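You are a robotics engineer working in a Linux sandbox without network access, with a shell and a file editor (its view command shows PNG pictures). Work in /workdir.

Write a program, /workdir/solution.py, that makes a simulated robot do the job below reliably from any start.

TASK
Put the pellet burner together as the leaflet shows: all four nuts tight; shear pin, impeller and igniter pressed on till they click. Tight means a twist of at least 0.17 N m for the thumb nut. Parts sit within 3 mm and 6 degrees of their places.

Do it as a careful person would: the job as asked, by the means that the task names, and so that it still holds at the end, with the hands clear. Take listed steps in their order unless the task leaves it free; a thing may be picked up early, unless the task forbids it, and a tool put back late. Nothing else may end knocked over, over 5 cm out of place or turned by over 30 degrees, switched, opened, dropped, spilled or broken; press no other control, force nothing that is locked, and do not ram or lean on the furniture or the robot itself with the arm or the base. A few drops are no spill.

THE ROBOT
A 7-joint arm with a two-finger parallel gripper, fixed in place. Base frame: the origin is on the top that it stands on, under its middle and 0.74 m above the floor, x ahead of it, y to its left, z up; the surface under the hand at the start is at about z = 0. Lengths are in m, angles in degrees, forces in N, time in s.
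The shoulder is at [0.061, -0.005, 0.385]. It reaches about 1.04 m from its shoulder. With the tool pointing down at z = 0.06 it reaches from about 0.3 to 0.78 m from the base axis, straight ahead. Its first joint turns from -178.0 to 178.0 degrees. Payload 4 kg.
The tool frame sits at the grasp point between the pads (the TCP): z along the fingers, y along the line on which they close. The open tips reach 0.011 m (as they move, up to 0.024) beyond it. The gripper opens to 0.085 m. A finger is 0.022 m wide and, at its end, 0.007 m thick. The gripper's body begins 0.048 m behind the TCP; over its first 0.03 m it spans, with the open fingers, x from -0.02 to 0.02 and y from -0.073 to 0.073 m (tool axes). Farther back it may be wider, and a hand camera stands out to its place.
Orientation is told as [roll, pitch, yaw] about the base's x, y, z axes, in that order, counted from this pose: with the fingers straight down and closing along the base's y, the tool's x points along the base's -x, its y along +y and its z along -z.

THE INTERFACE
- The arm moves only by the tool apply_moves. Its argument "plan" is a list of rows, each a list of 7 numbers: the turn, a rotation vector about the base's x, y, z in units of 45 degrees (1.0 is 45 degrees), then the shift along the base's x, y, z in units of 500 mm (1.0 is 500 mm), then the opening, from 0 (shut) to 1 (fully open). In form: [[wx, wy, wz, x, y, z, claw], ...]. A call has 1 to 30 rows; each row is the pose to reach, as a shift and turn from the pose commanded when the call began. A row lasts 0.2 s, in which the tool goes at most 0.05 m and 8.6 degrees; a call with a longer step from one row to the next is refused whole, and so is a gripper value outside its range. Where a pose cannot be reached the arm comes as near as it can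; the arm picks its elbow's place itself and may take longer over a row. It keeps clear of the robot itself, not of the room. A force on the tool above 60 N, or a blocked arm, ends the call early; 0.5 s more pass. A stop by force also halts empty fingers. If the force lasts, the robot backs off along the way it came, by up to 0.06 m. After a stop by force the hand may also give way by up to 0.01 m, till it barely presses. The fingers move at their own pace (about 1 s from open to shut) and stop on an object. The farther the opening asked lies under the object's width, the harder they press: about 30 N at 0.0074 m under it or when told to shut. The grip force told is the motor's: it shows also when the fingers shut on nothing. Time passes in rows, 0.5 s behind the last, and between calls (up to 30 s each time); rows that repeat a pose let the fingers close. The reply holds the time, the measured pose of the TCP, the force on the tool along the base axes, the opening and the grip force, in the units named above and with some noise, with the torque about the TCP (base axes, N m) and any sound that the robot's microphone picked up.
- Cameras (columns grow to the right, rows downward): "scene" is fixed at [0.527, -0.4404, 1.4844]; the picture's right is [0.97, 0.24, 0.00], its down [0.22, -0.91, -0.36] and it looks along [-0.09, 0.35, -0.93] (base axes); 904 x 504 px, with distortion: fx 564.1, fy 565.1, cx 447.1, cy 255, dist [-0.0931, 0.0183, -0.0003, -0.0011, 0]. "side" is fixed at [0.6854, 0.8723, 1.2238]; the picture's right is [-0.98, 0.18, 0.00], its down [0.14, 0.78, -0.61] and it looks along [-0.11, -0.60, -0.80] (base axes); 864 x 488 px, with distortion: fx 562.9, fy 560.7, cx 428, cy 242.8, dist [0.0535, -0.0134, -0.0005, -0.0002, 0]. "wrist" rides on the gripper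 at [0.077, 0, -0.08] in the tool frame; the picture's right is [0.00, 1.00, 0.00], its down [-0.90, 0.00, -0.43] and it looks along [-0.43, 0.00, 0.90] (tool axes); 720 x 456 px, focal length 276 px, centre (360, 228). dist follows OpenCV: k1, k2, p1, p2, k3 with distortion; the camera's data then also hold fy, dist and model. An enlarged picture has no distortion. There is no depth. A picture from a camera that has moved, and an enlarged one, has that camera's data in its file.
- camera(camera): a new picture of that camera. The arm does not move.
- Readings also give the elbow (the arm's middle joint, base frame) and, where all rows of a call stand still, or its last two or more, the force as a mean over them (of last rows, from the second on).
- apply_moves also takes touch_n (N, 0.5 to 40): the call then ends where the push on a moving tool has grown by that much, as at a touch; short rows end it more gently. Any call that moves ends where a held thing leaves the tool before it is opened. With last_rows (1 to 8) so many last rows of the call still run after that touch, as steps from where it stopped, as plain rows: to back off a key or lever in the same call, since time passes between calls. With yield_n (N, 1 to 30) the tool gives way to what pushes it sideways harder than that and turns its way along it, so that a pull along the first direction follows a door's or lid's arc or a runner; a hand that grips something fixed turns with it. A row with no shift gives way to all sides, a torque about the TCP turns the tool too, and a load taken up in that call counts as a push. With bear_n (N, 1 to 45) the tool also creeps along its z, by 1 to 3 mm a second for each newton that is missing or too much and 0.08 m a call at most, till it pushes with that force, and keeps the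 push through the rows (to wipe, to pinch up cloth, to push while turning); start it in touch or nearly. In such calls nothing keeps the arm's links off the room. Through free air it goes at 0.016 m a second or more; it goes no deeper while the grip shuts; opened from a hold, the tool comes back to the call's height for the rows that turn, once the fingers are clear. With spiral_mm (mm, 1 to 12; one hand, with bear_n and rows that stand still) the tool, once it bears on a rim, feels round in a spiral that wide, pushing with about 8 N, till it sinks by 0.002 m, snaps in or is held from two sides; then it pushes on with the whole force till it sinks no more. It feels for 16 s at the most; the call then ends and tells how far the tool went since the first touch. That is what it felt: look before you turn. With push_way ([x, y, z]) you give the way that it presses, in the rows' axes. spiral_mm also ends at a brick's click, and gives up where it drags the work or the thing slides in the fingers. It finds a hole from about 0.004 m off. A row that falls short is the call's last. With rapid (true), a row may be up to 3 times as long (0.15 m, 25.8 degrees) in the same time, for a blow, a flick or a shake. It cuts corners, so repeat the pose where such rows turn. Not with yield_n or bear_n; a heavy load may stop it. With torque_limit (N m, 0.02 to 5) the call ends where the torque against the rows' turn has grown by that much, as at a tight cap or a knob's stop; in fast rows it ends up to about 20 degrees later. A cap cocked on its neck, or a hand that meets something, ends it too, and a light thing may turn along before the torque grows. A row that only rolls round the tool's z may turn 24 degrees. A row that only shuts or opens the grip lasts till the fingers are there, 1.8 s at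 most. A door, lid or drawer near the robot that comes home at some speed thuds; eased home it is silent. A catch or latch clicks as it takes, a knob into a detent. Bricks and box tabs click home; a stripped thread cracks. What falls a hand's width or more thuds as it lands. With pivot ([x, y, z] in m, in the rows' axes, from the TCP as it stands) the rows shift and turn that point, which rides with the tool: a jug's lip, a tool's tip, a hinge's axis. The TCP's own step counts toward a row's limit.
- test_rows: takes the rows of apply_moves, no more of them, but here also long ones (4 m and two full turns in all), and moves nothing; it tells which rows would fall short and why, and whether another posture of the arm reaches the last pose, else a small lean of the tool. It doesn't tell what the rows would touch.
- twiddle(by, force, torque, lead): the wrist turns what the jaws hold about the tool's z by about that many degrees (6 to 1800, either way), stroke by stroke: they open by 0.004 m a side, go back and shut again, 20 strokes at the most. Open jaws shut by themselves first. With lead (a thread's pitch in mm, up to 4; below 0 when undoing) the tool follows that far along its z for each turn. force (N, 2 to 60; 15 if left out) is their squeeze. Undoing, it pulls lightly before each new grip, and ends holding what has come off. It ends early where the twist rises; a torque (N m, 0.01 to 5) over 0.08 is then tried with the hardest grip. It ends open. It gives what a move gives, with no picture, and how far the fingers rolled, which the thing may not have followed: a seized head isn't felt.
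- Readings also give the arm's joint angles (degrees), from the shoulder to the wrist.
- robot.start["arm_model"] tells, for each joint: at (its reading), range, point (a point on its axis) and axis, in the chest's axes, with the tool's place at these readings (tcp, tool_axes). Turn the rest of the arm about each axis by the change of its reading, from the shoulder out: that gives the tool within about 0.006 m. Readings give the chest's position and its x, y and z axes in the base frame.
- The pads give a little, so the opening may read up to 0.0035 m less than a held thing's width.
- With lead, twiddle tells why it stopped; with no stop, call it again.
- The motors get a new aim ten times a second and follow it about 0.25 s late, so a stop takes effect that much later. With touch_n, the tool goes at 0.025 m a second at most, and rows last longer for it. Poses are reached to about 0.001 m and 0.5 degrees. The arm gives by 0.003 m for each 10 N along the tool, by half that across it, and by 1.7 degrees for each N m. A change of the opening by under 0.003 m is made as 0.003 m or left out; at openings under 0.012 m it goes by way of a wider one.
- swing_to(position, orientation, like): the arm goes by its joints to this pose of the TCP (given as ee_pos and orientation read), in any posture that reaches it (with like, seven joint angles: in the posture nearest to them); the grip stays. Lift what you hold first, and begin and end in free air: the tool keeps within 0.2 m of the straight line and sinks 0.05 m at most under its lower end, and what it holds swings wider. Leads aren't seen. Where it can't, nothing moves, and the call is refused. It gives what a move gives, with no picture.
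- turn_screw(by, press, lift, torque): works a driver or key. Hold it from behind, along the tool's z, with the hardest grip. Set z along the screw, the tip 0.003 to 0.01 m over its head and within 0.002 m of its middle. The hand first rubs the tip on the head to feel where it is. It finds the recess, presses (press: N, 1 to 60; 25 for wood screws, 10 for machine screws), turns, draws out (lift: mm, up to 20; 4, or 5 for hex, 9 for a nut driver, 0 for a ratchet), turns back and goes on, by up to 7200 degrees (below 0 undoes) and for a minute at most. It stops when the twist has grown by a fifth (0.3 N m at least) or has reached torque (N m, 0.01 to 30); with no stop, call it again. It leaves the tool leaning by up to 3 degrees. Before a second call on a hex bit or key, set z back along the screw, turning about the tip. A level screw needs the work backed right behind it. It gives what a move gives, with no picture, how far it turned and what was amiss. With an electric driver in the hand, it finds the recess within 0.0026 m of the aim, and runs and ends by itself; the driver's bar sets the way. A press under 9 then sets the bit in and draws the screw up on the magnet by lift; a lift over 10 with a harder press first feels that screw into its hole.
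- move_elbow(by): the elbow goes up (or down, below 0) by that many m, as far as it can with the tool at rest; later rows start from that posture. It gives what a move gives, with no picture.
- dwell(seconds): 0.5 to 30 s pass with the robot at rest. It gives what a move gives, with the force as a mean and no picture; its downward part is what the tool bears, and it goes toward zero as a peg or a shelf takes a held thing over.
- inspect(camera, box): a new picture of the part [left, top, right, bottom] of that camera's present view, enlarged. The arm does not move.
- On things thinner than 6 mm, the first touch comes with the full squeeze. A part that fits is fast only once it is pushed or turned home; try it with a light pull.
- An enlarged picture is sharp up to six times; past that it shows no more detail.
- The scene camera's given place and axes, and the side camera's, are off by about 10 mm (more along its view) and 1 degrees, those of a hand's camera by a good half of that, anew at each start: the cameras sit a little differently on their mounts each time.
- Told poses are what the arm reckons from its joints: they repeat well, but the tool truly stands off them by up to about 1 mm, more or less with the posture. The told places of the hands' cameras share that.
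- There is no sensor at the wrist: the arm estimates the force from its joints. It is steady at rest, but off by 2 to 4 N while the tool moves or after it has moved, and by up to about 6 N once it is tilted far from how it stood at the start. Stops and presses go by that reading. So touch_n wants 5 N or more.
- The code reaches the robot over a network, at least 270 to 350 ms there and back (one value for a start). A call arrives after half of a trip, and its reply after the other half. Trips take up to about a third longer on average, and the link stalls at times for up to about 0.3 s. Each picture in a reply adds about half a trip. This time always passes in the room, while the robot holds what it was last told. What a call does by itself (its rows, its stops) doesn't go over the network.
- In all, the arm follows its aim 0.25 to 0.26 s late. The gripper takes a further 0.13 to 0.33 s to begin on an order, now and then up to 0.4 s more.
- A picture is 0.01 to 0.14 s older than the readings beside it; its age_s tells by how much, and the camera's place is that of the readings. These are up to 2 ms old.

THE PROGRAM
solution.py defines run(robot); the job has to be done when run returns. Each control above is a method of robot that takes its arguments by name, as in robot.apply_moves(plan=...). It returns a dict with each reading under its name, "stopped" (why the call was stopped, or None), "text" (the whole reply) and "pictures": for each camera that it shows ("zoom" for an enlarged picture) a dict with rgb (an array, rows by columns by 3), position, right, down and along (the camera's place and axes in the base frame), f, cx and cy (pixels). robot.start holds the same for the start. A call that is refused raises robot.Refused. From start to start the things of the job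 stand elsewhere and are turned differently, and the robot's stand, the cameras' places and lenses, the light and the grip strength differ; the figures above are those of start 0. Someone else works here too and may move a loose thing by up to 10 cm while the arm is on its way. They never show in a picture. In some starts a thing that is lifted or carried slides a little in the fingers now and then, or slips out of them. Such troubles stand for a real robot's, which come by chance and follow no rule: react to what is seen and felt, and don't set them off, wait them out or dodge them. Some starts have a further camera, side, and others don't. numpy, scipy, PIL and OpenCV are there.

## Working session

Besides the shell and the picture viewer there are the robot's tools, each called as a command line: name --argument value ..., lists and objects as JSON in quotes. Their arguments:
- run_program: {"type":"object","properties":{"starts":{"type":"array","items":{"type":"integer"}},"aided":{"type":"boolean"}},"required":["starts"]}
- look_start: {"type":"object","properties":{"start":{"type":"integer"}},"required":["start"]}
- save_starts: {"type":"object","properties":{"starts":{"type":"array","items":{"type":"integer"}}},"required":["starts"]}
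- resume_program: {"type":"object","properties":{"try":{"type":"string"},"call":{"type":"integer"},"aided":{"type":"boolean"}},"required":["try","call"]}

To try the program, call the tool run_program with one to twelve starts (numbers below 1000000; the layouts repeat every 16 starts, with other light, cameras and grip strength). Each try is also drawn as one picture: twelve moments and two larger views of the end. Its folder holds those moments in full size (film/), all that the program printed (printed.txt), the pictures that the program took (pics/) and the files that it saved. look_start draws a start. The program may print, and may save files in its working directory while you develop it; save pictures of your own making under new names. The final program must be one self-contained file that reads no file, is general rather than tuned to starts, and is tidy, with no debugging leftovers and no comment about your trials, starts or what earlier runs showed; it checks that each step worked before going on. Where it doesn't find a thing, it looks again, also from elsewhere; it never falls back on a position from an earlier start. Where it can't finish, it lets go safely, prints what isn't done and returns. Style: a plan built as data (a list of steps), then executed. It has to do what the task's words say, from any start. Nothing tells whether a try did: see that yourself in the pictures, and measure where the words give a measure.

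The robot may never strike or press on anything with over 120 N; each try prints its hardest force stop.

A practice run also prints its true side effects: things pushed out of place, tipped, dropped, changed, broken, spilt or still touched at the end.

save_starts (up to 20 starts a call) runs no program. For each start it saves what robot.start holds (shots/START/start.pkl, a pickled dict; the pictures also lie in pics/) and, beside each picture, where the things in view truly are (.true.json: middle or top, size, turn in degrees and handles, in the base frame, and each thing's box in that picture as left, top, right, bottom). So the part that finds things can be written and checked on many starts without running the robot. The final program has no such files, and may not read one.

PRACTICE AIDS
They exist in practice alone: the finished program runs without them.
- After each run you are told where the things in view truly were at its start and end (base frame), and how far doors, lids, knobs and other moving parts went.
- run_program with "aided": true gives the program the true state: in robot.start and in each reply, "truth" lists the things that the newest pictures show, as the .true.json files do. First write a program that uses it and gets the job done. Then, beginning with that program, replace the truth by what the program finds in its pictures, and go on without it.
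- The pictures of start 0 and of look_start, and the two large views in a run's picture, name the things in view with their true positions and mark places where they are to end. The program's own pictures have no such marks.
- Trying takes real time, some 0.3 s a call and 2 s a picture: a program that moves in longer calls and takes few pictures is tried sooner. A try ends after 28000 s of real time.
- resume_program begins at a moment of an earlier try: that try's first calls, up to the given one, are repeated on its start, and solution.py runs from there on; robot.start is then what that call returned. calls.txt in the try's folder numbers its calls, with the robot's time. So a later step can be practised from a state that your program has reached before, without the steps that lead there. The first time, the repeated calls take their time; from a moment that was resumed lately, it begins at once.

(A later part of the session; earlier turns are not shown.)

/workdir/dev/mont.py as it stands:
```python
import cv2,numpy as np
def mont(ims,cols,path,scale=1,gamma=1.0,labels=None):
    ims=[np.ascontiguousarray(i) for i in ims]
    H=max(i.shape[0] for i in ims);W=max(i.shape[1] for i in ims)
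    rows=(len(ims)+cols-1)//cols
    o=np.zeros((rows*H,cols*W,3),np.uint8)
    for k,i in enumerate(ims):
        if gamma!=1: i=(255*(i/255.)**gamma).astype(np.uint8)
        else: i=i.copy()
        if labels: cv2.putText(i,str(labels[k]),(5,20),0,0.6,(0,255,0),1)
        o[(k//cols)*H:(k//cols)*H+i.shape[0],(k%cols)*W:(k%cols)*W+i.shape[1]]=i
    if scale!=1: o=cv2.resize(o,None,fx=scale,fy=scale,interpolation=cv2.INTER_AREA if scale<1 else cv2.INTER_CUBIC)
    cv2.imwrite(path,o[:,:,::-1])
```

```bash
cd /workdir; cat src/i_fitter.py
```

```text
# ---------------------------------------------------------------- taking and fitting parts

TOUCH = 6.0                # N
PRESSES = (22, 31, 40)     # N, tried in turn on a part that has to click
CLICKS = ('click', 'snap')
HOVER = 8.0                # mm between a carried part and its seat's entry while it is lined up
TIGHT = 0.27               # N m
PITCH = 1.0                # mm
NUDGES = ((0, 0), (1, 0), (-1, 0), (0, 1), (0, -1), (0, 0), (1.8, 0), (-1.8, 0))     # mm aside, for tries at a seat


@dataclass
class Release:
    """How a part is let go: its turn in the seat, how many mm above it, and the opening."""
    turn: np.ndarray
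    drop: float
    opening: float


class Fitter:
    """Carries out one step of the plan.  After a Trouble, fit goes on from wherever the part then is."""

    def __init__(self, scout, step):
        self.scout, self.hand, self.step, self.fitted = scout, scout.hand, step, None
        self.parkings = self.entries = self.fastenings = self.troubles = 0
        self.nudges = itertools.cycle(NUDGES)

    @property
    def bench(self):
        return self.hand.bench

    def fit(self):
        step = self.step
        waiting = [thing for thing in self.bench.named(step.part) if self.in_place(thing, step.tight)]
        if waiting and not self.hand.load and self.fastenings < 2:
            thing = waiting[0]
        else:
            self.take()
            thing, self.fastenings = self.put_in(), 0
        if not self.clicked():
            self.check(thing, step.tight)
            if step.fasten:
                self.fastenings += 1
                getattr(self, step.fasten)(thing)
        thing.pose = shifted(self.seated_like(thing), (thing.pose - self.seat())[:3, 3] * [1, 1, 0])
        self.fitted, thing.seated = thing, inverse(self.bench.chassis) @ thing.pose

    def reopen(self):
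        """Has the step gone through again: its part is looked at, and fitted anew if it has left its place."""
        self.fitted.seated, self.fitted = None, None

    # ---- the seat

    def seat(self):
        hosts = self.bench.named(self.step.host, fitted=True)
        host = hosts[0].pose if hosts else self.bench.chassis
        return pose(host[:3, 3], yaw=yaw_of(host)) @ self.step.seat

    def mouth(self):
        """The seat, moved sideways under the hole of the step's guide."""
        guides, seat = self.bench.named(self.step.guide, fitted=True), self.seat()
        return shifted(seat, (guides[0].pose - seat)[:3, 3] * [1, 1, 0]) if guides else seat

    def seated_like(self, thing):
        """The pose in the seat that is headed as the thing is now."""
        seat = min((self.seat() @ alike for alike in thing.kind.alike), key=lambda T: angle_between(T, thing.pose))
        return turned(seat, turn_of(thing.pose @ inverse(seat)) * UP, seat[:3, 3])

    def height_of(self, thing):
        """How many mm the thing stands over its seat."""
        return (thing.pose - self.seat())[2, 3] / MM

    def in_place(self, thing, too_high):
        miss = (thing.pose - self.seat())[:3, 3] / MM
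        miss[2] -= np.clip(miss[2], 0, too_high)
        seats = [self.seated_like(thing)] if thing.kind.period <= 60 else [self.seat() @ alike for alike in thing.kind.alike]
        return np.linalg.norm(miss) < 2.6 and min(angle_between(T, thing.pose) for T in seats) < (8 if too_high else 5)

    def sight_seat(self, views):
        """Measures the chassis and the parts that the seat is on from here."""
        bench = self.bench
        others = [thing.body for thing in bench.things]
        bench.place_chassis(refine(CHASSIS, bench.chassis, views, spread(2, 2, 1, 0.02, 0.02, 0.3), (3, 2, 1.2, 0.8, 0.8), others))
        for host in bench.named(self.step.host, fitted=True) + bench.named(self.step.guide, fitted=True):
            host.pose = refine(*host.body, views, spread(0.7, 0.7, 0.2, 0.1, 0.1, 1), (2, 1.2, 0.8, 0.6), bench.bodies([host]))

    def check(self, thing, too_high):
        """Makes sure, by looking from here and if need be from elsewhere, that a part which has been let go is in place."""
        hand, model, guess = self.hand, thing.kind.model, self.seated_like(thing)
        lifts, others = np.arange(-2, 12, 0.7)[:, None] * MM * UP, self.bench.bodies([thing])
        for attempt in range(3):
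            thing.pose = guess
            if attempt:
                hand.travel(hand.viewpoint(thing.middle, 0.22, attempt))
            view = hand.look(thing.corners, 0.012)
            scores = scan(model, guess, lifts, view, MM, model.radius / 25, others) - 8 * abs(lifts[:, 2] - 0.6 * too_high * MM)
            thing.pose = refine(model, shifted(guess, lifts[scores.argmax()]), [view], spread(0.7, 0.7, 1.5, 1, 1, 2),
                                (2.5, 1.8, 1.2, 0.8, 0.8), others)
            thing.score = match(model, thing.pose, [view], others)[0] / thing.kind.usual
            if thing.score > LIKELY and self.in_place(thing, too_high):
                return
        self.scout.follow_up(thing)
        raise Trouble(f'the {thing.kind.name} does not sit in its place')

    # ---- choosing a hold

    def hidden(self, thing, tool):
        """Whether other parts would stand between the camera and the way into the seat."""
        entry = self.step.entry * MM * UP
        eye = apply(shifted(tool, entry + HOVER * MM * UP), WRIST_CAMERA[:3, 3])
        mouth = self.seat()[None, :3, 3] + entry + 3 * MM * UP
        return any(model.hides(apply(inverse(T), eye), apply(inverse(T), mouth))[0] for model, T in self.bench.bodies([thing]))

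    def release_for(self, thing, hold, known):
        """The cost of fitting a thing that is held so, and how to let go of it; known keeps what was worked out."""
        seat, drops, best = self.seat(), self.step.drops, (np.inf, None)
        for drop, alike in itertools.product(drops, thing.kind.alike):
            tool, fall = shifted(seat, drop * MM * UP) @ alike @ hold.tool, 2 * drop / max(4, *drops)
            if fall < best[0] and -tool[2, 2] > STEEPEST:
                key = (tuple(np.round(tool[:3] * [300, 300, 300, 3000]).ravel()), hold.width)
                if key not in known:
                    cost, opening = set_cost(self.bench, thing, tool, hold.width)
                    known[key] = cost + 1.5 * (np.isfinite(cost) and self.hidden(thing, tool)), opening
                cost, opening = known[key]
                if cost + fall < best[0]:
                    best = (cost + fall, Release(alike, drop, opening))
        return best

    def release(self):
        """How to let go of the load in its seat; None if it cannot be fitted as it is held."""
        return self.release_for(self.hand.load, self.hand.hold(), {})[1]

    def choose(self):
        """The part for this step, a hold on it and the opening to come with.  If no hold lets it be fitted well,
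        the hold is one with which it can be laid down better.  None if there is no hold at all."""
        known, things = {}, self.bench.named(self.step.part)

        def to_seat(option):
            later = self.release_for(*option, known)[0]
            cost, opening = pick_cost(self.bench, *option) if np.isfinite(later) else (np.inf, None)
            return cost + later, opening

        def to_table(option):
            later = best_rest(option[0].kind, option[1])[0]
            cost, opening = pick_cost(self.bench, *option) if np.isfinite(later) else (np.inf, None)
            return cost + later, opening

        best = None
        for rolled in (False, True):
            if best is None or best[0] > 6:
                options = [(hold.cost, (thing, hold)) for thing in things for hold in possible_holds(thing, rolled)]
                best = cheapest(options, to_seat, best)
                best = cheapest([(cost + 7 + 5 * self.parkings, option) for cost, option in options], to_table, best)
        return best and (*best[1], best[2])

    def fitting_holds(self, thing):
        """Some of the best holds with which the thing, lying as it does, could be fitted."""
        known, holds = {}, sorted(possible_holds(thing, False), key=lambda hold: hold.cost)
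        good = (hold for hold in holds if self.release_for(thing, hold, known)[0] < 5)
        return list(itertools.islice(good, 0, 72 if thing.kind.period <= 60 else 12, 6 if thing.kind.period <= 60 else 1))

    # ---- taking

    def take(self):
        """Ends with the part in the hand, held so that it can be fitted."""
        hand = self.hand
        if hand.load and hand.holds() and self.entries < 2 and self.release() and hand.lift_off():
            return
        for _ in range(5):
            self.free_hand()
            if not self.bench.named(self.step.part):
                self.scout.survey(fallen=True)
            choice = self.choose()
            thing = self.bench.named(self.step.part)[0]
            if choice:
                self.fetch(*choice)
                if self.release():
                    return
            elif not self.scout.visit(thing, self.troubles):
                self.scout.find_again(thing)
            elif self.choose() is None:
                self.push_clear(thing)
        raise Trouble(f'the {self.step.part} cannot be held so that it fits')

    def reach_in(self, hover, tool):
        hand = self.hand
        hand.go([hover, between(hover, tool, 0.25)])
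        if not hand.follow([tool], step=0.005, touch_n=TOUCH):
            hand.go([hover])
            self.scout.look_round(tool[:3, 3])
            raise Trouble('the fingers met something on their way')

    def fetch(self, thing, hold, opening):
        hand, name = self.hand, thing.kind.name
        hand.travel(hover_over(thing, thing.pose @ hold.coming))
        hand.grip(opening)
        if self.scout.refit(thing, hand.look(thing.corners, 0.03), 12 * MM) < LIKELY:
            self.scout.find_again(thing)
            raise Trouble(f'the {name} was not where it had been')
        cost, opening = pick_cost(self.bench, thing, hold, 0.2 * MM)
        if not np.isfinite(cost):
            raise Trouble(f'the {name} needs another hold')
        if abs(opening - hand.opening) > MM:
            hand.grip(opening)
        tool = thing.pose @ hold.coming
        hover = hover_over(thing, tool)
        self.reach_in(hover, tool)
        miss = (inverse(hand.tool) @ tool)[:3, 3] * [1, 0, 1]
        hand.load_width, hand.told, self.entries = hold.width, '', 0
        hand.grip(0.0)
        if not hand.holds():
            hand.grip(opening)
            hand.go([hover])
            raise Trouble(f'the fingers did not close on the {name}')
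        hand.load, hand.in_hand = thing, pose(miss) @ inverse(hold.tool)
        self.scout.in_stand.discard(name)
        if not hand.lift_off():
            raise Trouble(f'the {name} did not come up')
        self.gauge(hand.look(thing.corners, 0.015))

    def push_clear(self, thing):
        """Pushes a thing that cannot be held where it lies to a freer place."""
        hand = self.hand
        tool, shift = best_push(self.bench, thing)
        hand.travel(backed(tool, 0.08))
        hand.grip(0.0)
        self.reach_in(backed(tool, 0.08), tool)
        hand.follow([shifted(tool, shift)], step=0.005, touch_n=SNAG)
        thing.pose = shifted(thing.pose, (hand.tool - tool)[:3, 3] * [1, 1, 0] - 0.006 * unit(shift))
        back = shifted(hand.aim, -0.006 * unit(shift))
        hand.go([back, backed(back, 0.08)])
        hand.grip(0.06)
        self.scout.follow_up(thing)

    def gauge(self, view):
        """Measures how the load lies in the fingers, where it may have slid."""
        hand, load = self.hand, self.hand.load
        model, axes, guess = load.kind.model, view.tool[:3, :3], view.tool @ hand.in_hand
        pads = apply(inverse(guess), view.tool[:3, 3] + 0.015 * axes[:, 2])
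        shifts, slid = grid(0.012, 0, 0.012, step=MM) @ axes.T, guess
        for axis, angles in ((1, (5, 10, 16)), (0, (3, 6, 12, 18)), (2, (3, 6))):
            trials = []
            for angle in (0, *angles, *np.negative(angles)):
                T = turned(slid, angle * axes[:, axis], apply(slid, pads))
                scores = scan(model, T, shifts, view, MM, model.radius / 25, ()) - 4 * np.linalg.norm(shifts, axis=1)
                trials.append((scores.max() - abs(angle) / 400, shifted(T, shifts[scores.argmax()])))
            slid = max(trials, key=lambda trial: trial[0])[1]
        others = self.bench.bodies([load])
        fits = [refine(model, T, [view], stray, (2.5, 1.8, 1.2, 0.8, 0.6, 0.6), others, axes, pivot=pads)
                for T, stray in ((guess, spread(1, 0.5, 0.4, 0.7, 1.2, 1)), (slid, spread(4, 1, 4, 2, 6, 2)))]
        scores = [match(model, T, [view], others)[0] / load.kind.usual for T in fits]
        best = int(scores[1] > scores[0] + 0.08)
        if scores[best] < 0.4:
            raise Trouble(f'the {load.kind.name} is not seen in the fingers')
        hand.in_hand, load.pose = inverse(view.tool) @ fits[best], fits[best]

    # ---- letting go

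    def sink(self, by, force=TOUCH):
        """Lowers the load by that many mm, or until it bears."""
        hand = self.hand
        hand.follow([shifted(hand.aim, -by * MM * UP)], step=0.003, touch_n=force)
        if not hand.holds():
            raise Trouble(f'the {hand.load.kind.name} has left the fingers')

    def let_go(self, opening, back=0.02):
        hand, thing = self.hand, self.hand.load
        hand.load = None
        hand.grip(opening)
        hand.go([backed(hand.aim, back)], step=0.015)
        return thing

    def lay_aside(self):
        """Lays the load on a free place of the table, as nearly upright as its hold allows."""
        hand, load, hold = self.hand, self.hand.load, self.hand.hold()
        _, rest, stays = best_rest(load.kind, hold)
        if rest is None:
            rest = shifted(load.pose, -load.middle * [1, 1, 0] - load.corners[:, 2].min() * UP)
        load.pose = pose(load.middle * [1, 1, 0]) @ rest
        place, opening = parking_place(self.bench, load, hold, rest, self.fitting_holds(load) if stays else [])
        hand.travel(shifted(place, 0.025 * UP) @ hold.tool)
        self.sink(28)
        self.parkings += 1
        self.scout.follow_up(self.let_go(opening, 0.05))

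    def free_hand(self):
        """Gets rid of what the hand still holds, or finds what it has lost."""
        hand = self.hand
        if hand.load and hand.holds() and hand.lift_off():
            self.lay_aside()
        elif hand.load:
            self.scout.follow_up(self.let_go(min(hand.load_width + 0.01, FULL_OPENING), 0.04))

    # ---- putting in

    def line_up(self):
        """Brings the load over the mouth of its seat, and tells how to let go of it."""
        hand, load = self.hand, self.hand.load
        for _ in range(4):
            release = self.release()
            if release is None:
                raise Trouble(f'the {load.kind.name} cannot be fitted as it is held')
            above = at_mm(0, 0, self.step.entry + HOVER) @ release.turn
            hand.travel(self.mouth() @ above @ inverse(hand.in_hand), touch_n=TOUCH + 3)
            close = hand.look(np.vstack([load.corners, load.corners - HOVER * MM * UP]), 0.008)
            self.gauge(close)
            self.sight_seat([close, hand.look()])
            wanted = self.mouth() @ above
            if apart(wanted, load.pose) < 2.5 * MM and angle_between(wanted, load.pose) < 2.5:
                return release
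        raise Trouble(f'the {load.kind.name} does not come into line')

    def enter(self, release):
        """Lowers the load through the mouth into its seat; False if it is held up on the way."""
        hand, step, load = self.hand, self.step, self.hand.load
        nudge = pose(yaw=yaw_of(hand.tool @ WRIST_CAMERA) + 90)[:3, :2] @ next(self.nudges) * MM
        above = at_mm(0, 0, max(step.entry, release.drop) + 2.5) @ release.turn
        tool = shifted(self.mouth() @ above, nudge) @ inverse(hand.in_hand)
        hand.go([tool])
        hand.settle(tool)
        if step.guide:
            self.sink(self.height_of(load) - step.entry + 7, step.push)
            if self.height_of(load) > step.entry - 2.5:
                return False
            hand.go([shifted(hand.aim, 0.7 * (self.seat() - self.mouth())[:3, 3])])
        self.sink(self.height_of(load) - (release.drop or -2.5), step.push)
        return self.height_of(load) <= release.drop + step.tight + 2

    def put_in(self):
        """Lowers the load into its seat, pushes it home if it is one that clicks, and lets go of it."""
        hand, step = self.hand, self.step
        self.entries += 1
        for _ in range(4):
            release = self.line_up()
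            if self.enter(release):
                if step.fasten == 'press_home':
                    self.push_down(shifted(hand.aim, -self.height_of(hand.load) * MM * UP))
                return self.let_go(release.opening)
            hand.go([shifted(hand.aim, (step.entry + HOVER - self.height_of(hand.load)) * MM * UP)], step=0.01)
        raise Trouble(f'the {step.part} does not go in')

    # ---- making fast

    def clicked(self):
        return self.step.fasten == 'press_home' and self.hand.was_told(*CLICKS)

    def push_down(self, home):
        """Pushes, harder each time, until there is a click; with the part home, the tool is at that pose."""
        hand = self.hand
        for force in PRESSES:
            if not self.clicked():
                if hand.follow([shifted(home, -(3 + 0.55 * force) * MM * UP)], step=0.0015, touch_n=force):
                    hand.follow([hand.tool])

    def press_home(self, thing):
        """Presses on the part's top with the shut fingers until it clicks."""
        hand, bench, down = self.hand, self.bench, -self.height_of(thing) * MM * UP
        poses = fingertip_poses(bench, apply(thing.pose, thing.kind.model.high * UP))
        best = cheapest([(cost + angle_between(T, hand.aim) / 200, T) for cost, T in poses],
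                        lambda T: (0 if bench.hand_gap(shifted(T, down), 0, [thing]) > 3 * MM else np.inf, None))
        if best is None:
            raise Trouble(f'there is no room to press the {thing.kind.name}')
        tool = best[1]
        hand.go([backed(hand.aim, 0.015)])
        hand.travel(shifted(tool, 0.008 * UP))
        hand.grip(0.0)
        self.push_down(shifted(tool, down))
        hand.go([shifted(tool, 0.015 * UP)])
        hand.grip(0.035)
        if not self.clicked():
            raise Trouble(f'the {thing.kind.name} does not click')

    def screw_down(self, nut):
        """Turns the nut down its stud, stroke by stroke, until two strokes in a row end at the full twist."""
        hand, stroke = self.hand, best_stroke(self.bench, nut)
        opening, plain = nut.kind.grips[0].width * MM + STROKE_PLAY, tool_tilt(stroke[0]) < 1
        height, sunk, stops = self.height_of(nut), 0.0, 0
        hand.travel(backed(stroke[0], 0.03))
        hand.grip(opening)
        self.reach_in(backed(stroke[0], 0.03), stroke[0])
        while stops < 2 and sunk < height + 3:
            poses = [shifted(T, -min(sunk, height + 0.5) * MM * UP) for T in stroke]
            if angle_between(hand.aim, poses[0]) > 2:
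                hand.go(poses[round(angle_between(hand.aim, poses[0]) / STROKE_STEP)::-1])
            hand.grip(0.0)
            pace = 4 if sunk > height - 1.2 else 22 if plain else 8
            path = [hand.aim @ inverse(poses[0]) @ T for T in poses[1:]]
            whole = hand.follow(path, angle=pace, torque_limit=TIGHT)
            turned_by = angle_between(hand.tool, poses[0])
            stops = 0 if whole else stops + 1 if turned_by < 40 else 1
            sunk += PITCH * turned_by / 360
            hand.grip(opening)
        hand.go([backed(hand.aim, 0.025)])
        nut.pose = shifted(nut.pose, -min(sunk, height) * MM * UP)
        if stops < 2:
            raise Trouble('the nut does not come tight')
        if sunk < height - 1.5:
            self.check(nut, 0)
```

```bash
cd /workdir; cat dev/z_log.py dev/rest_test.py dev/plan.py dev/ed.sh dev/build.sh dev/lg.sh dev/z_nutexp.py dev/refit_test.py
```

```text
import resource, time, traceback, pickle
np.set_printoptions(precision=2, suppress=True, linewidth=200)
_LOG = open('log.txt', 'w')
_NAMES = {'fire pot': 'pot', 'flame spreader': 'spreader', 'combustion fan': 'fan', 'fan guard': 'guard', 'auger motor': 'motor', 'nylon bearing': 'bearing', 'auger': 'auger', 'auger cover': 'cover', 'pellet funnel': 'funnel', 'thumb nut': 'nut', 'cooling impeller': 'impeller', 'igniter rod': 'igniter', 'shear pin': 'pin'}
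_S = dict(n=0, pic=0, truth=[], t=0)
def log(*a):
    print(f"[{_S['n']} {_S['t']:.0f}s]", *a, file=_LOG, flush=True)
def _show(T):
    r = turn_of(pose(yaw=-yaw_of(T)) @ T)
    return f"({T[0,3]*1e3:.1f} {T[1,3]*1e3:.1f} {T[2,3]*1e3:.1f} | {np.round(r[:2] if abs(r[2]) < 0.1 else r, 1)} {yaw_of(T):.1f})"
def _diff(A, B): return f"d{(A[:3,3]-B[:3,3])*1e3} r{turn_of(A@inverse(B))}"
def _vs(thing):
    c = [t for t in _S['truth'] if _NAMES.get(t['name']) == thing.kind.name]
    if not c: return ''
    t = min(c, key=lambda t: np.linalg.norm(thing.middle - t['centre']))
    return f"vs-truth {(thing.middle - t['centre'])*1e3} yaw {wrap(yaw_of(thing.pose)-t['yaw'], thing.kind.period or 1):.0f} tilt {t['tilt']}"
class _Robot:
    def __init__(s, r): s.r, s.start, s.Refused = r, r.start, r.Refused
    def __getattr__(s, name):
        def f(**kw):
            _S['n'] += 1
            try: rep = getattr(s.r, name)(**kw)
            except s.Refused as e:
                _S['n'] -= 1; log('REFUSED', name, str(e)[:300]); raise
            if rep.get('truth'): _S['truth'] = rep['truth']['things'] if isinstance(rep['truth'], dict) else rep['truth']
            if 't' in rep: _S['t'] = rep['t']
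            if 'ee_pos' in rep:
                opts = {k: v for k, v in kw.items() if k not in ('plan', 'position', 'orientation', 'like')}
                extra = [l for l in rep['text'].split('\n') if l.split(':')[0] not in ('t', 'ee_pos', 'orientation', 'force', 'moment', 'grip_width', 'grip_force', 'joint angles', 'elbow', 'chest position', 'chest axes', 'truth', "joints allow a turn about the tool's z of") and l.strip()]
                log('   .', name, len(kw.get('plan', [])) or '', opts or '', 'p', (np.array(rep['ee_pos']) * 1e3).round(1), 'F', np.round(rep['force'], 0), 'Mz %.2f' % rep['moment'][2], 'w %.1f' % (rep['grip_width'] * 1e3), 'g %.0f' % rep['grip_force'], 'q', np.round(rep['joint angles']).astype(int), 'STOP' if rep['stopped'] else '', ' | '.join(extra).replace('; the commanded pose now lies on the row\'s line, as far along as the tool got', '').replace('the force on the tool changed by as much as was asked', 'touch')[:600])
            return rep
        return f
def _wrap(cls, name, after=None, before=None):
    old = getattr(cls, name)
    def new(self, *a, **k):
        t0 = time.process_time()
        b = before(self, *a, **k) if before else None
        try: r = old(self, *a, **k)
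        except Trouble as e:
            raise
        if after: log(name, after(self, r, b, *a, **k), '' if time.process_time() - t0 < 2 else 'cpu %.0f' % (time.process_time() - t0))
        return r
    setattr(cls, name, new)
_wrap(Scout, 'set_up', lambda s, r, b: f"{_show(s.bench.chassis)} mount {s.hand.mount[:3,3]*1e3} {turn_of(s.hand.mount)}")
_wrap(Scout, 'survey', lambda s, r, b, *a: f"stations {len(s.stations)} " + ' '.join(f"{t.kind.name}:{t.score:.2f}" for t in s.bench.things))
_wrap(Scout, 'look_round', lambda s, r, b, t: str(t*1e3))
_wrap(Scout, 'refit', lambda s, r, b, t, *a: f"{t.kind.name} {r:.2f} {_show(t.pose)} {_diff(t.pose, b)} {_vs(t)}", lambda s, t, *a: t.pose)
_wrap(Fitter, 'choose', lambda s, r, b: f"== {s.step.part} " + (f"hold {_show(r[1].coming @ inverse(pose(rotation=FINGERS_DOWN)))} w {r[1].width*1e3:.0f} cost {r[1].cost:.1f} open {r[2]*1e3:.0f}" if r else 'NONE'))
_wrap(Fitter, 'gauge', lambda s, r, b, v: f"{_diff(s.hand.in_hand, b)} m {np.round(match(*s.hand.load.body, [v], s.bench.bodies([s.hand.load])), 2)} {_vs(s.hand.load)}", lambda s, v: s.hand.in_hand)
_wrap(Fitter, 'sight_seat', lambda s, r, b, v: f"{_diff(s.seat(), b)} mouth {(s.mouth()-s.seat())[:2,3]*1e3} m {np.round(match(CHASSIS, s.bench.chassis, v, [t.body for t in s.bench.things]), 2)}", lambda s, v: s.seat())
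_wrap(Fitter, 'sink', lambda s, r, b, by, *a: f"by {by:.1f} -> {s.height_of(s.hand.load):.1f} off {(s.hand.load.pose - s.seat())[:2,3]*1e3}")
_wrap(Fitter, 'check', lambda s, r, b, t, th: f"sits {t.kind.name} {t.score:.2f} {_show(inverse(s.bench.chassis) @ t.pose)} {_diff(t.pose, s.seated_like(t))} {_vs(t)}")
_wrap(Fitter, 'push_clear', lambda s, r, b, t: '')
def _snap(s):
    h = s.hand
    if h.load: return
    d = dict(chassis=h.bench.chassis, leaflet=h.bench.leaflet, things=[(t.kind.name, t.pose, t.seated) for t in h.bench.things], mount=h.mount, offset=h.offset,
             in_stand=s.scout.in_stand, kin=dict(h.kinematics.__dict__), opening=h.opening)
    pickle.dump(d, open(f"snap_{_S['n']}.pkl", 'wb')); log('FIT', s.step.part, 'snap', _S['n'])
_wrap(Fitter, 'fit', None, _snap)
_wrap(Fitter, 'screw_down', lambda s, r, b, t: _vs(t))
_wrap(Fitter, 'press_home', lambda s, r, b, t: '')
_wrap(Fitter, 'lay_aside', lambda s, r, b: '')
print = lambda *a, _p=print, **k: _p(*a, **k) if k else (_p(*a), log('PRINT', *a))
_run = run
def run(robot):
    try: _run(_Robot(robot))
    except Exception:
        log(traceback.format_exc()); print(traceback.format_exc()[-600:])
    log('END rss', resource.getrusage(0).ru_maxrss // 1000, 'cpu', int(time.process_time()))
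from lib import *
from det import NAMES
NAMES=dict(NAMES,**{'igniter rod':'igniter','shear pin':'pin'})
def evid(model,T,view,others):
    hit,seen=match(model,T,[view],others)
    return hit,len(outline(model,T,view,MM,others)[0])
def one(k):
    ch,views=mosaics(k); b=Bench(None,ch); out=[]
    for t in truth(k):
        n=NAMES.get(t['name'])
        if n in(None,'auger','pin','igniter') or not KINDS[n].grips: continue
        K=KINDS[n]; c=np.array(t['centre'])
        vs=[v for v in views if v.sees(c[None]+grid(.03,.03,0,step=.03),b.furniture()).all()]
        if not vs: continue
        v=min(vs,key=lambda v:np.linalg.norm(v.eye-c))
        tab=apply(b.table,grid(.6,.4,0,step=.03)); tab=tab[v.inside(v.project(tab),5)]
        masks=colour_masks(v,tab); spots=c*[1,1,0]+grid(.04,.04,0,step=.004); res=[]
        for r in K.rests:
            f=search(K,K.model,r,v,masks,spots,b.furniture())
            if not f: continue
            s,T=max(f,key=lambda x:x[0]); h,L=evid(K.model,T,v,b.furniture())
            res.append((round(tilt_of(r)),s,h,L))
        if not res: continue
        up=res[0]; rest=res[1:] or [(0,0,0,0)]
        o=max(rest,key=lambda x:x[1]-x[0]/2000); e=max(rest,key=lambda x:(x[2]-.4)*x[3])
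        out.append(f"{k} {n:9s} up {up[1]:.2f} ev {(up[2]-.4)*up[3]:4.0f} | best other {o[0]:3d} {o[1]:.2f} {'WRONG' if o[1]-o[0]/2000>up[1] else '     '} | by ev {e[0]:3d} {(e[2]-.4)*e[3]:4.0f} {'EVWRONG' if (e[2]-.4)*e[3]>(up[2]-.4)*up[3] else ''}")
    return out
if __name__=='__main__':
    from multiprocessing import Pool
    print({n:[round(tilt_of(r)) for r in K.rests] for n,K in KINDS.items()})
    rows=[l for o in Pool(2).imap(one,map(int,sys.argv[1:])) for l in o]
    for l in sorted(rows,key=lambda l:l.split()[1]): print(l)
from lib import *
from det import NAMES
NAMES=dict(NAMES,**{'igniter rod':'igniter','shear pin':'pin'})
CAL=pickle.load(open('/workdir/dev/cal.pkl','rb')); DET={r[0]:r for r in pickle.load(open('/workdir/dev/det.pkl','rb'))}
class FakeHand: pass
def world(k):
    st=pickle.load(open(f'/workdir/shots/{k}/start.pkl','rb'))
    kin=Kinematics(st); b=Bench(kin,CAL[k][0])
    b.leaflet=DET[k][1] if k in DET else b.chassis@at_mm(0,220,-60)
    for t in truth(k):
        if t['name'] not in NAMES: continue
        K=KINDS[NAMES[t['name']]]; T=pose(yaw=t['yaw']); T=shifted(T,t['centre']-apply(T,K.model.middle))
        if K.name not in('auger','pin','igniter'): T[2,3]=0
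        if any(o.kind is K and apart(o.pose,T)<0.01 for o in b.things): continue
        b.things.append(Thing(K,T))
    ig=b.named('igniter')[0].pose
    b.things.append(Thing(KINDS['stand'],ig@inverse(IN_STAND['igniter'])))
    if k in DET:
        c=[(s,T) for s,n,T,v in DET[k][2] if n=='rest']
        if c: b.things.append(Thing(KINDS['rest'],max(c,key=lambda x:x[0])[1]))
    b.things.append(Thing(KINDS['mug'],b.chassis@at_mm(-525,350,-60)))
    h=FakeHand(); h.bench=b; h.kinematics=kin; h.hand=h
    return b,h
def desc(h): 
    return f"t{tool_tilt(h.tool):.0f}"+("P" if abs(h.width-0.026)<1e-4 else "")+(f"r{angle_between(h.tool,h.coming):.0f}" if angle_between(h.tool,h.coming)>1 else '')
def do(b,f):
    s=''; step=f.step
    for _ in range(5):
        c=f.choose()
        if c is None:
            th=b.named(step.part)[0]
            try: tool,shift=best_push(b,th)
            except Trouble: return s+'NONE',None
            th.pose=shifted(th.pose,shift-0.006*unit(shift)); s+='PUSH>'; continue
        th,h,op=c
        c,rel=f.release_for(th,h,{})
        s+=desc(h)+(f"o{(op-h.width)*500:.0f}" if op-h.width<0.013 else '')
        if rel: 
            th.pose=f.seat()@rel.turn
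            if step.part=='nut':
                th.pose=shifted(th.pose,6*MM*UP)
                try: st=best_stroke(b,th); s+=f"s{15*(len(st)-1)}l{tool_tilt(st[0]):.0f}"
                except Trouble: s+='NOSTROKE'
                th.pose=shifted(th.pose,-6*MM*UP)
            th.seated=inverse(b.chassis)@th.pose
            return s+(f"d{rel.drop}" if rel.drop else '')+(f"c{c:.0f}" if c>1.5 else ''),th
        _,rest,stays=best_rest(th.kind,h); th.pose=pose(th.middle*[1,1,0])@rest
        th.pose,_=parking_place(b,th,h,rest,f.fitting_holds(th) if stays else []); s+=f'>PARK{tilt_of(rest):.0f}>'; f.parkings+=1
        if not stays:
            r=min(th.kind.rests,key=lambda r:abs(tilt_of(r)-tilt_of(th.pose))); ax=unit(np.cross(UP,th.pose[:3,2]))
            T=turned(th.pose,ax*(tilt_of(r)-tilt_of(th.pose)),th.middle); th.pose=T; th.pose=shifted(T,-th.corners[:,2].min()*UP)
    return s+'LOOP',None
def one(k,prep=None):
    b,h=world(k); out=[]; t0=time.time()
    for step in PLAN:
        f=Fitter(h,step)
        if not b.named(step.part): continue
        if prep: prep(b,step)
        s,th=do(b,f)
        if th is None and b.named(step.part):
            th=b.named(step.part)[0]; th.pose=f.seat(); th.seated=inverse(b.chassis)@th.pose
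        out.append(step.part[:3]+':'+s)
    return f"{k} {time.time()-t0:.0f}s "+' '.join(out)
if __name__=='__main__':
    from multiprocessing import Pool
    for r in Pool(2).imap(one,list(map(int,sys.argv[1:])) or range(16)): print(r,flush=True)
#!/bin/bash
# runs an edit script from stdin
cd /workdir/dev; (echo "from sub import *"; cat) | python -
#!/bin/bash
# usage: build.sh [extra dev file ...]   concatenates src/[a-y]_*.py (+ extras) into solution.py
cd /workdir
python - "$@" <<'PY'
import glob,sys
files=sorted(glob.glob('src/[a-y]_*.py'))+sys.argv[1:]
open('solution.py','w').write('\n\n\n'.join(open(f).read().strip('\n') for f in files)+'\n')
PY
python -m py_compile solution.py && wc -l solution.py
#!/bin/bash
# lg.sh run start [grep -v pattern]: the log without the call lines
grep -v '^\[[0-9]* [0-9]*s\]    \. ' /workdir/runs/$1_start$2/log.txt | cut -c1-${3:-190}
PLAN[:] = [s for s in PLAN if s.part == 'pot' or (s.part == 'nut' and s.covers == ('pot',))]
def _strokes(self, nut, until):
    hand, stroke = self.hand, best_stroke(self.bench, nut)
    opening, plain = nut.kind.grips[0].width * MM + STROKE_PLAY, tool_tilt(stroke[0]) < 1
    height, sunk = self.height_of(nut), 0.0
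    log('NUT height %.2f plain %s stroke %d' % (height, plain, STROKE_STEP * (len(stroke) - 1)))
    hand.travel(backed(stroke[0], 0.03)); hand.grip(opening)
    self.reach_in(backed(stroke[0], 0.03), stroke[0])
    def back():
        poses = [shifted(T, -min(sunk, height + 0.5) * MM * UP) for T in stroke]
        if angle_between(hand.aim, poses[0]) > 2:
            hand.go(poses[round(angle_between(hand.aim, poses[0]) / STROKE_STEP)::-1])
        return poses
    while sunk < until:
        poses = back()
        hand.grip(0.0)
        hand.follow([hand.aim @ inverse(poses[0]) @ T for T in poses[1:]], angle=22 if plain else 8)
        sunk += angle_between(hand.tool, poses[0]) / 360
        hand.grip(opening)
    def static(n, step, total):
        nonlocal sunk
        for _ in range(n):
            poses = back(); hand.grip(0.0); hand.told = ''
            rows, M0 = [], hand.reply['moment'][2]
            path = strides([hand.aim @ inverse(poses[0]) @ T for T in poses], 1, step)
            done = 0
            for T in path:
                hand.send([T]); done += step
                rows.append('%.2f%s' % (hand.reply['moment'][2], '' if hand.width < 0.0236 else '*' if hand.width > 0.0244 else '+'))
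                if hand.was_told('heard'): rows.append('HEARD ' + hand.told[hand.told.index('heard'):][:40].replace('\n', ' ')); hand.told = ''
                if done >= total: break
            M1 = hand.reply['moment'][2]
            log('CURVE from %.0f deg step %d M0 %.2f:' % (sunk * 360, step, M0), ' '.join(rows))
            sunk += angle_between(hand.tool, poses[0]) / 360
            hand.grip(opening)
            log('   released by %.2f' % (M1 - hand.reply['moment'][2]))
    return back, static, opening
def _screw(self, nut):
    hand = self.hand
    n = _S['nuts'] = _S.get('nuts', 0) + 1
    back, static, opening = _strokes(self, nut, 4.6 if n == 1 else 5.0)
    if n == 1:
        static(7, 6, 999)
    else:
        for _ in range(12):
            back(); hand.grip(0.0)
            try: hand.call('twiddle', by=80, force=15, torque=0.3, lead=1.0)
            except Trouble as e: log('TWIDDLE', e); break
            hand.opening = hand.width
            log('TWIDDLE', hand.stopped, hand.reply.get('fingers rolled'), hand.reply.get('strokes'), hand.joints, hand.tool[2, 3])
            if hand.stopped: break
        hand.grip(opening)
        static(1, 2, 60)
    hand.go([backed(hand.aim, 0.025)])
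    nut.pose = shifted(nut.pose, -self.height_of(nut) * MM * UP)
    self.check(nut, 6)
Fitter.screw_down = _screw
from joint import *
class H: pass
def scout_for(ch):
    h=H(); h.kinematics=None; s=Scout(h); s.bench=Bench(None,ch); s.in_stand=set(); return s
def one(a):
    name,run=a; out=[]
    for v,T,tag,ch,tr in collect(name,[run],0.5,True):
        if 'sits' in tag or not tr: continue
        if name=='pin' and tr[2]<20: continue
        s=scout_for(ch); th=Thing(KINDS[name],T); t0=time.process_time()
        e0=th.middle-tr[0]
        sc=s.refit(th,v,12*MM); e=th.middle-tr[0]
        out.append(f"{tag:24s} before {np.linalg.norm(e0)*1e3:5.1f} yaw {wrap(yaw_of(T)-tr[1]):5.0f} after {np.linalg.norm(e)*1e3:5.1f} {np.round(e*1e3,1)} yaw {wrap(yaw_of(th.pose)-tr[1]):5.0f} tilt {tilt_of(th.pose):4.0f}/{tr[2]:.0f} score {sc:.2f} cpu {time.process_time()-t0:.1f}")
    return out
if __name__=='__main__':
    from multiprocessing import Pool
    runs=[os.path.basename(d) for d in sorted(glob.glob('/workdir/runs/'+(sys.argv[2] if len(sys.argv)>2 else '01[2-9]*')))]
    for o in Pool(2).imap(one,[(sys.argv[1],r) for r in runs]):
        for l in o: print(l,flush=True)
```

```bash
cd /workdir/dev; cat lib.py joint.py | head -150; cat det.py | head -60
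```

```text
import pickle,sys,glob,time,json,os
for f in sorted(glob.glob('/workdir/src/[a-y]_*.py')): exec(compile(open(f).read(),f,'exec'))
from mont import mont
np.set_printoptions(precision=3,suppress=True,linewidth=170)
def draw(view,items,gamma=0.75,others=()):
    im=(255*(view.rgb/255.)**gamma).astype(np.uint8)
    for k,(model,T) in enumerate(items):
        pts,_=outline(model,T,view,3*view.pixel(apply(T,model.middle)),others)
        for u in view.project(apply(T,pts)): im[int(u[1]),int(u[0])]=[(0,255,0),(255,0,255),(255,255,0)][k%3]
    return im
def show(T): return f"({T[0,3]*1e3:.2f} {T[1,3]*1e3:.2f} {T[2,3]*1e3:.2f} | {np.round(turn_of(pose(yaw=-yaw_of(T))@T)[:2],2)} yaw {yaw_of(T):.2f})"
import re
def loadpic(png):
    d=json.load(open(png[:-4]+'.json')); d['rgb']=cv2.imread(png)[:,:,::-1].copy(); return d
def runpics(folder):
    return [(os.path.basename(p)[:-4],loadpic(p)) for p in sorted(glob.glob(folder+'/pics/*.png')) if not os.path.basename(p).startswith('000')]
def surveydir(k): return sorted(glob.glob(f'/workdir/runs/00[678]_start{k}'))[-1]
def truth(k):
    out=[]
    for f in sorted(glob.glob(f'/workdir/shots/{k}/pics/*.true.json')):
        for t in json.load(open(f))['things']:
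            if not any(o['name']==t['name'] and o['centre']==t['centre'] for o in out): out.append(t)
    return out
def mosaics(k):
    """survey views emulated as 2x mosaics"""
    cal=pickle.load(open('/workdir/dev/cal.pkl','rb')); P=[p for n,p in runpics(surveydir(k))]; out=[]
    for s in range(4):
        full=dict(P[5*s]); im=cv2.resize(full['rgb'],None,fx=2,fy=2,interpolation=cv2.INTER_CUBIC)
        for t in P[5*s+1:5*s+5]:
            z=2*full['f']/t['f']; A=np.array([[z,0,2*full['cx']-z*t['cx']+0.5*z-0.5],[0,z,2*full['cy']-z*t['cy']+0.5*z-0.5]])
            w=cv2.warpAffine(t['rgb'],A,(1440,912),flags=cv2.INTER_LINEAR); m=cv2.warpAffine(np.full((456,720),255,np.uint8),A,(1440,912))>254
            im[m]=w[m]
        full.update(rgb=im,f=2*full['f'],cx=2*full['cx'],cy=2*full['cy']); out.append(View(full,cal[k][1],0.085))
    return cal[k][0],out
def runmount(run):
    l=[x for x in open(f'/workdir/runs/{run}/log.txt') if 'set_up' in x][0]
    m=re.findall(r'\[([^\]]*)\]',l.split('mount')[1]); c=re.search(r'\((\S+) (\S+) \S+ \| \[.*?\] (\S+)\)',l).groups()
    return pose(np.array(m[0].split(),float)*MM,turn(np.array(m[1].split(),float))),pose([float(c[0])*MM,float(c[1])*MM,0.06],yaw=float(c[2]))
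"""development: joint fit of shape parameters over logged refit / sits pictures"""
import sys; sys.path.insert(0,'/workdir/dev')
from lib import *
def picmap(run):
    calls=[l.split() for l in open(f'/workdir/runs/{run}/calls.txt')]
    pc=[int(c[0]) for c in calls if len(c)>3 and c[3] in('inspect','camera')]
    pics=[p for p in sorted(glob.glob(f'/workdir/runs/{run}/pics/*.png'),key=lambda p:int(os.path.basename(p).split('_')[0])) if not os.path.basename(p).startswith('000')]
    return dict(zip(pc,pics))
def parse_pose(s):
    x,y,z,r,yaw=re.search(r'\((\S+) (\S+) (\S+) \| \[(.*?)\] (\S+)\)',s).groups()
    r=[*map(float,r.split())]
    if len(r)==2: r=r+[min(np.arange(-130,130,0.25),key=lambda c:abs(yaw_of(pose(rotation=turn(r+[c]))))+abs(c)/1000) if np.hypot(*r)>8 else 0]
    return pose(np.array([x,y,z],float)*MM,turn([0,0,float(yaw)])@turn(r))
def collect(name,runs=None,least=0.7,with_truth=False):
    out=[]
    for d in runs or sorted(glob.glob('/workdir/runs/01*')):
        run=os.path.basename(d)
        if not os.path.exists(f'/workdir/runs/{run}/log.txt'): continue
        try: mount,ch=runmount(run)
        except Exception: continue
        pm=picmap(run); w=0.085
        for l in open(f'/workdir/runs/{run}/log.txt'):
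            m=re.match(r'\[(\d+) ',l)
            if not m: continue
            n=int(m.group(1)); ww=re.search(r' w (\d+\.\d) g ',l)
            if ww: w=float(ww.group(1))*MM
            m=re.search(rf'(refit|sits) {name} (?:True )?(\d\.\d+)',l)
            if m and float(m.group(2))>least and n in pm:
                T=parse_pose(l); T=ch@T if m.group(1)=='sits' else T
                tr=re.search(r'vs-truth \[(.*?)\] yaw (\S+) tilt (\S+)',l)
                tr=tr and (apply(T,KINDS[name].model.middle)-np.array(tr[1].split(),float)*MM,yaw_of(T)-float(tr[2]),float(tr[3]))
                out.append([View(loadpic(pm[n]),mount,w),T,f'{run}:{n}:{m.group(1)}',ch]+[tr]*with_truth)
    return out
def esamples(model,T,view,gap,others):
    eye,e=apply(inverse(T),view.eye),model.edges
    f1,f2=(((eye-e[:,:3])*e[:,k:k+3]).sum(1)>0 for k in(6,9)); ok=np.where(e[:,12]>0,f1!=f2,f1|f2)
    a,b=(view.project(apply(T,e[:,k:k+3])) for k in(0,3)); L=np.linalg.norm(a-b,axis=1)
    n=np.where(ok,np.clip(np.round(L/gap),1,400),0).astype(int); ix=np.repeat(np.arange(len(e)),n); t=np.concatenate([(np.arange(k)+.5)/k for k in n if k])
    P=e[ix,:3]+(e[ix,3:6]-e[ix,:3])*t[:,None]; ok=~model.hides(eye,P)&view.sees(apply(T,P),others); d=unit(b-a)[ix]
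    return ix[ok],t[ok],np.c_[-d[ok,1],d[ok,0]]
def joint(build,par,free,data,reaches=(2,1.5,1,0.8,0.6,0.6),stray=spread(3,3,0.5,0.5,0.5,3),others=lambda d:()):
    par=dict(par); p0=dict(par); T0=[d[1] for d in data]
    for R in reaches:
        model=build(par); de=[(build({**par,k:par[k]+0.01}).edges[:,:6]-model.edges[:,:6])/0.01 for k in free]
        rows=[]; N=len(free)+6*len(data)
        for i,d in enumerate(data):
            v,T=d[:2]; ix,t,nr=esamples(model,T,v,4,others(d)); e=model.edges
            P=apply(T,e[ix,:3]+(e[ix,3:6]-e[ix,:3])*t[:,None]); uv=v.project(P); depth=v.local(P)[:,2]; px=v.pixel(apply(T,model.middle))
            off,clear=find_edges(v,uv,nr,max(R*MM/px,1.8)); lat=np.c_[nr,-((uv-v.centre)/v.f*nr).sum(1)]@v.camera[:3,:3].T
            J=np.zeros((len(P),N))
            for k,D in enumerate(de): J[:,k]=(((D[ix,:3]+(D[ix,3:]-D[ix,:3])*t[:,None])@T[:3,:3].T)*lat).sum(1)
            J[:,len(free)+6*i:len(free)+6*i+6]=np.hstack([lat,np.cross(P-apply(T,model.middle),lat)])
            rows.append((J,off*depth/v.f,clear/(0.15*MM+0.2*depth/v.f)**2*0.1))
        J,miss,w=(np.concatenate(c) for c in zip(*rows))
        stiff=np.r_[np.full(len(free),1/2**2),np.tile(1/stray**2,len(data))]
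        strain=np.r_[[par[k]-p0[k] for k in free],np.concatenate([np.r_[apply(d[1],model.middle)-apply(G,model.middle),np.radians(turn_of(d[1]@inverse(G)))] for d,G in zip(data,T0)])]
        s=robust_solve(J,miss,w,0.4*R*MM,stiff,strain)
        for k,x in zip(free,s): par[k]+=x
        for i,d in enumerate(data):
            x=s[len(free)+6*i:][:6]; d[1]=shifted(turned(d[1],np.degrees(x[3:]),apply(d[1],model.middle)),x[:3])
    print(' '.join(f'{k}={par[k]:.2f}' for k in free), 'match %.3f'%np.mean([match(build(par),d[1],[d[0]],others(d))[0] for d in data]))
    return par
def crops(model,data,at,half=(110,80),z=3,cols=4):
    out=[]
    for d in data:
        im=draw(d[0],[(model,d[1])]); c=d[0].project(apply(d[1],np.array(at)*MM)).astype(int)
        im=np.pad(im,((200,200),(200,200),(0,0))); x,y=np.clip(c+200-half,0,[700,500])
        out.append(cv2.resize(im[y:y+2*half[1],x:x+2*half[0]],None,fx=z,fy=z,interpolation=cv2.INTER_NEAREST))
    mont(out,cols,'/tmp/m.png',1,1)
from lib import *
NAMES={'fire pot':'pot','flame spreader':'spreader','combustion fan':'fan','fan guard':'guard','auger motor':'motor','nylon bearing':'bearing','auger':'auger','auger cover':'cover','pellet funnel':'funnel','thumb nut':'nut','cooling impeller':'impeller'}
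def one(k):
    C,V=mosaics(k); t0=time.time()
    LF=find_leaflet(C,V); others=[(CHASSIS,C),(leaflet_model(),LF),(base_model(),np.eye(4))]
    out=[]
    for vi,v in enumerate(V):
        spots=apply(C,grid(0.64,0.43,0,step=0.004)+[0,0.012,-0.06])
        spots=spots[v.inside(v.project(spots),5)]; spots=spots[np.linalg.norm(spots[:,:2]-v.eye[:2],axis=1)<0.55]
        free=~v.covered(others+[v.fingers]); spots=spots[mask_at(free,v.project(spots+0.015*UP))]
        masks=colour_masks(v,spots[::50])
        for kind in KINDS.values():
            for s,T in search(kind,at_mm(0,0,17 if kind.name=='auger' else 0),v,masks,spots,others): out.append((s,kind.name,T,vi))
    return k,LF,out,time.time()-t0
if __name__=='__main__':
    from multiprocessing import Pool
    cv2.setNumThreads(1)
    R=Pool(2).map(one,list(map(int,sys.argv[1:])))
    pickle.dump(R,open('det.pkl','wb'))
```

```bash
cd /workdir; grep -n "survey" runs/017_start*/log.txt | cut -c1-330 | head -20
```

```text
runs/017_start0/log.txt:29:[51 108s] survey stations 5 bearing:1.17 guard:1.08 rest:1.04 nut:1.03 nut:1.03 cover:1.02 fan:1.01 nut:0.98 impeller:0.98 nut:0.96 motor:0.95 funnel:0.95 spreader:0.95 auger:0.84 pot:1.07 mug:0.74 stand:1.07 igniter:1.00 pin:1.00 cpu 30
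runs/017_start10/log.txt:22:[40 89s] survey stations 4 stand:1.08 igniter:1.00 pin:1.00 nut:1.07 funnel:1.06 spreader:1.06 cover:1.03 pot:1.00 nut:0.97 guard:0.96 nut:0.96 nut:0.96 fan:0.95 bearing:0.93 rest:0.91 motor:0.90 impeller:0.86 auger:1.08 mug:0.76 cpu 27
runs/017_start2/log.txt:30:[52 117s] survey stations 5 nut:1.06 nut:1.04 nut:1.03 stand:0.99 igniter:1.00 pin:1.00 spreader:0.99 cover:0.96 rest:0.96 funnel:0.95 motor:0.93 guard:0.90 pot:0.90 nut:0.88 impeller:0.84 fan:1.19 auger:1.20 bearing:1.17 cpu 34
runs/017_start3/log.txt:39:[81 141s] survey stations 10 rest:1.40 nut:1.10 bearing:1.09 fan:1.07 guard:1.01 cover:0.99 stand:0.98 igniter:1.00 pin:1.00 spreader:0.98 funnel:0.97 nut:0.93 nut:0.92 pot:0.85 motor:0.84 impeller:1.15 auger:0.99 nut:1.05 cpu 35
runs/017_start5/log.txt:26:[48 107s] survey stations 5 spreader:1.20 nut:1.12 funnel:1.08 stand:1.07 igniter:1.00 pin:1.00 fan:1.07 nut:1.07 cover:1.04 nut:1.04 guard:1.04 pot:1.04 motor:1.03 bearing:0.99 nut:0.99 impeller:0.98 rest:0.98 auger:1.18 cpu 31
runs/017_start6/log.txt:27:[48 109s] survey stations 5 guard:1.14 pot:1.09 bearing:1.08 funnel:1.07 nut:1.05 cover:1.05 spreader:1.05 fan:1.04 stand:1.03 igniter:1.00 pin:1.00 motor:0.98 auger:0.97 rest:0.97 nut:0.96 nut:0.95 impeller:0.88 nut:1.17 cpu 30
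runs/017_start8/log.txt:25:[47 108s] survey stations 5 rest:1.36 guard:1.13 nut:1.12 fan:1.11 nut:1.10 spreader:1.09 cover:1.05 pot:1.03 stand:1.02 igniter:1.00 pin:1.00 motor:1.02 nut:1.00 nut:0.97 auger:0.91 impeller:0.90 funnel:0.90 mug:0.77 bearing:1.22 cpu 29
runs/017_start9/log.txt:38:[79 137s] survey stations 10 spreader:1.15 nut:1.12 fan:1.11 funnel:1.06 nut:1.04 nut:1.03 bearing:1.02 guard:1.00 cover:0.96 nut:0.93 impeller:0.93 pot:0.92 motor:0.89 mug:0.88 rest:0.78 auger:1.12 stand:0.80 igniter:1.00 pin:1.00 cpu 33
```

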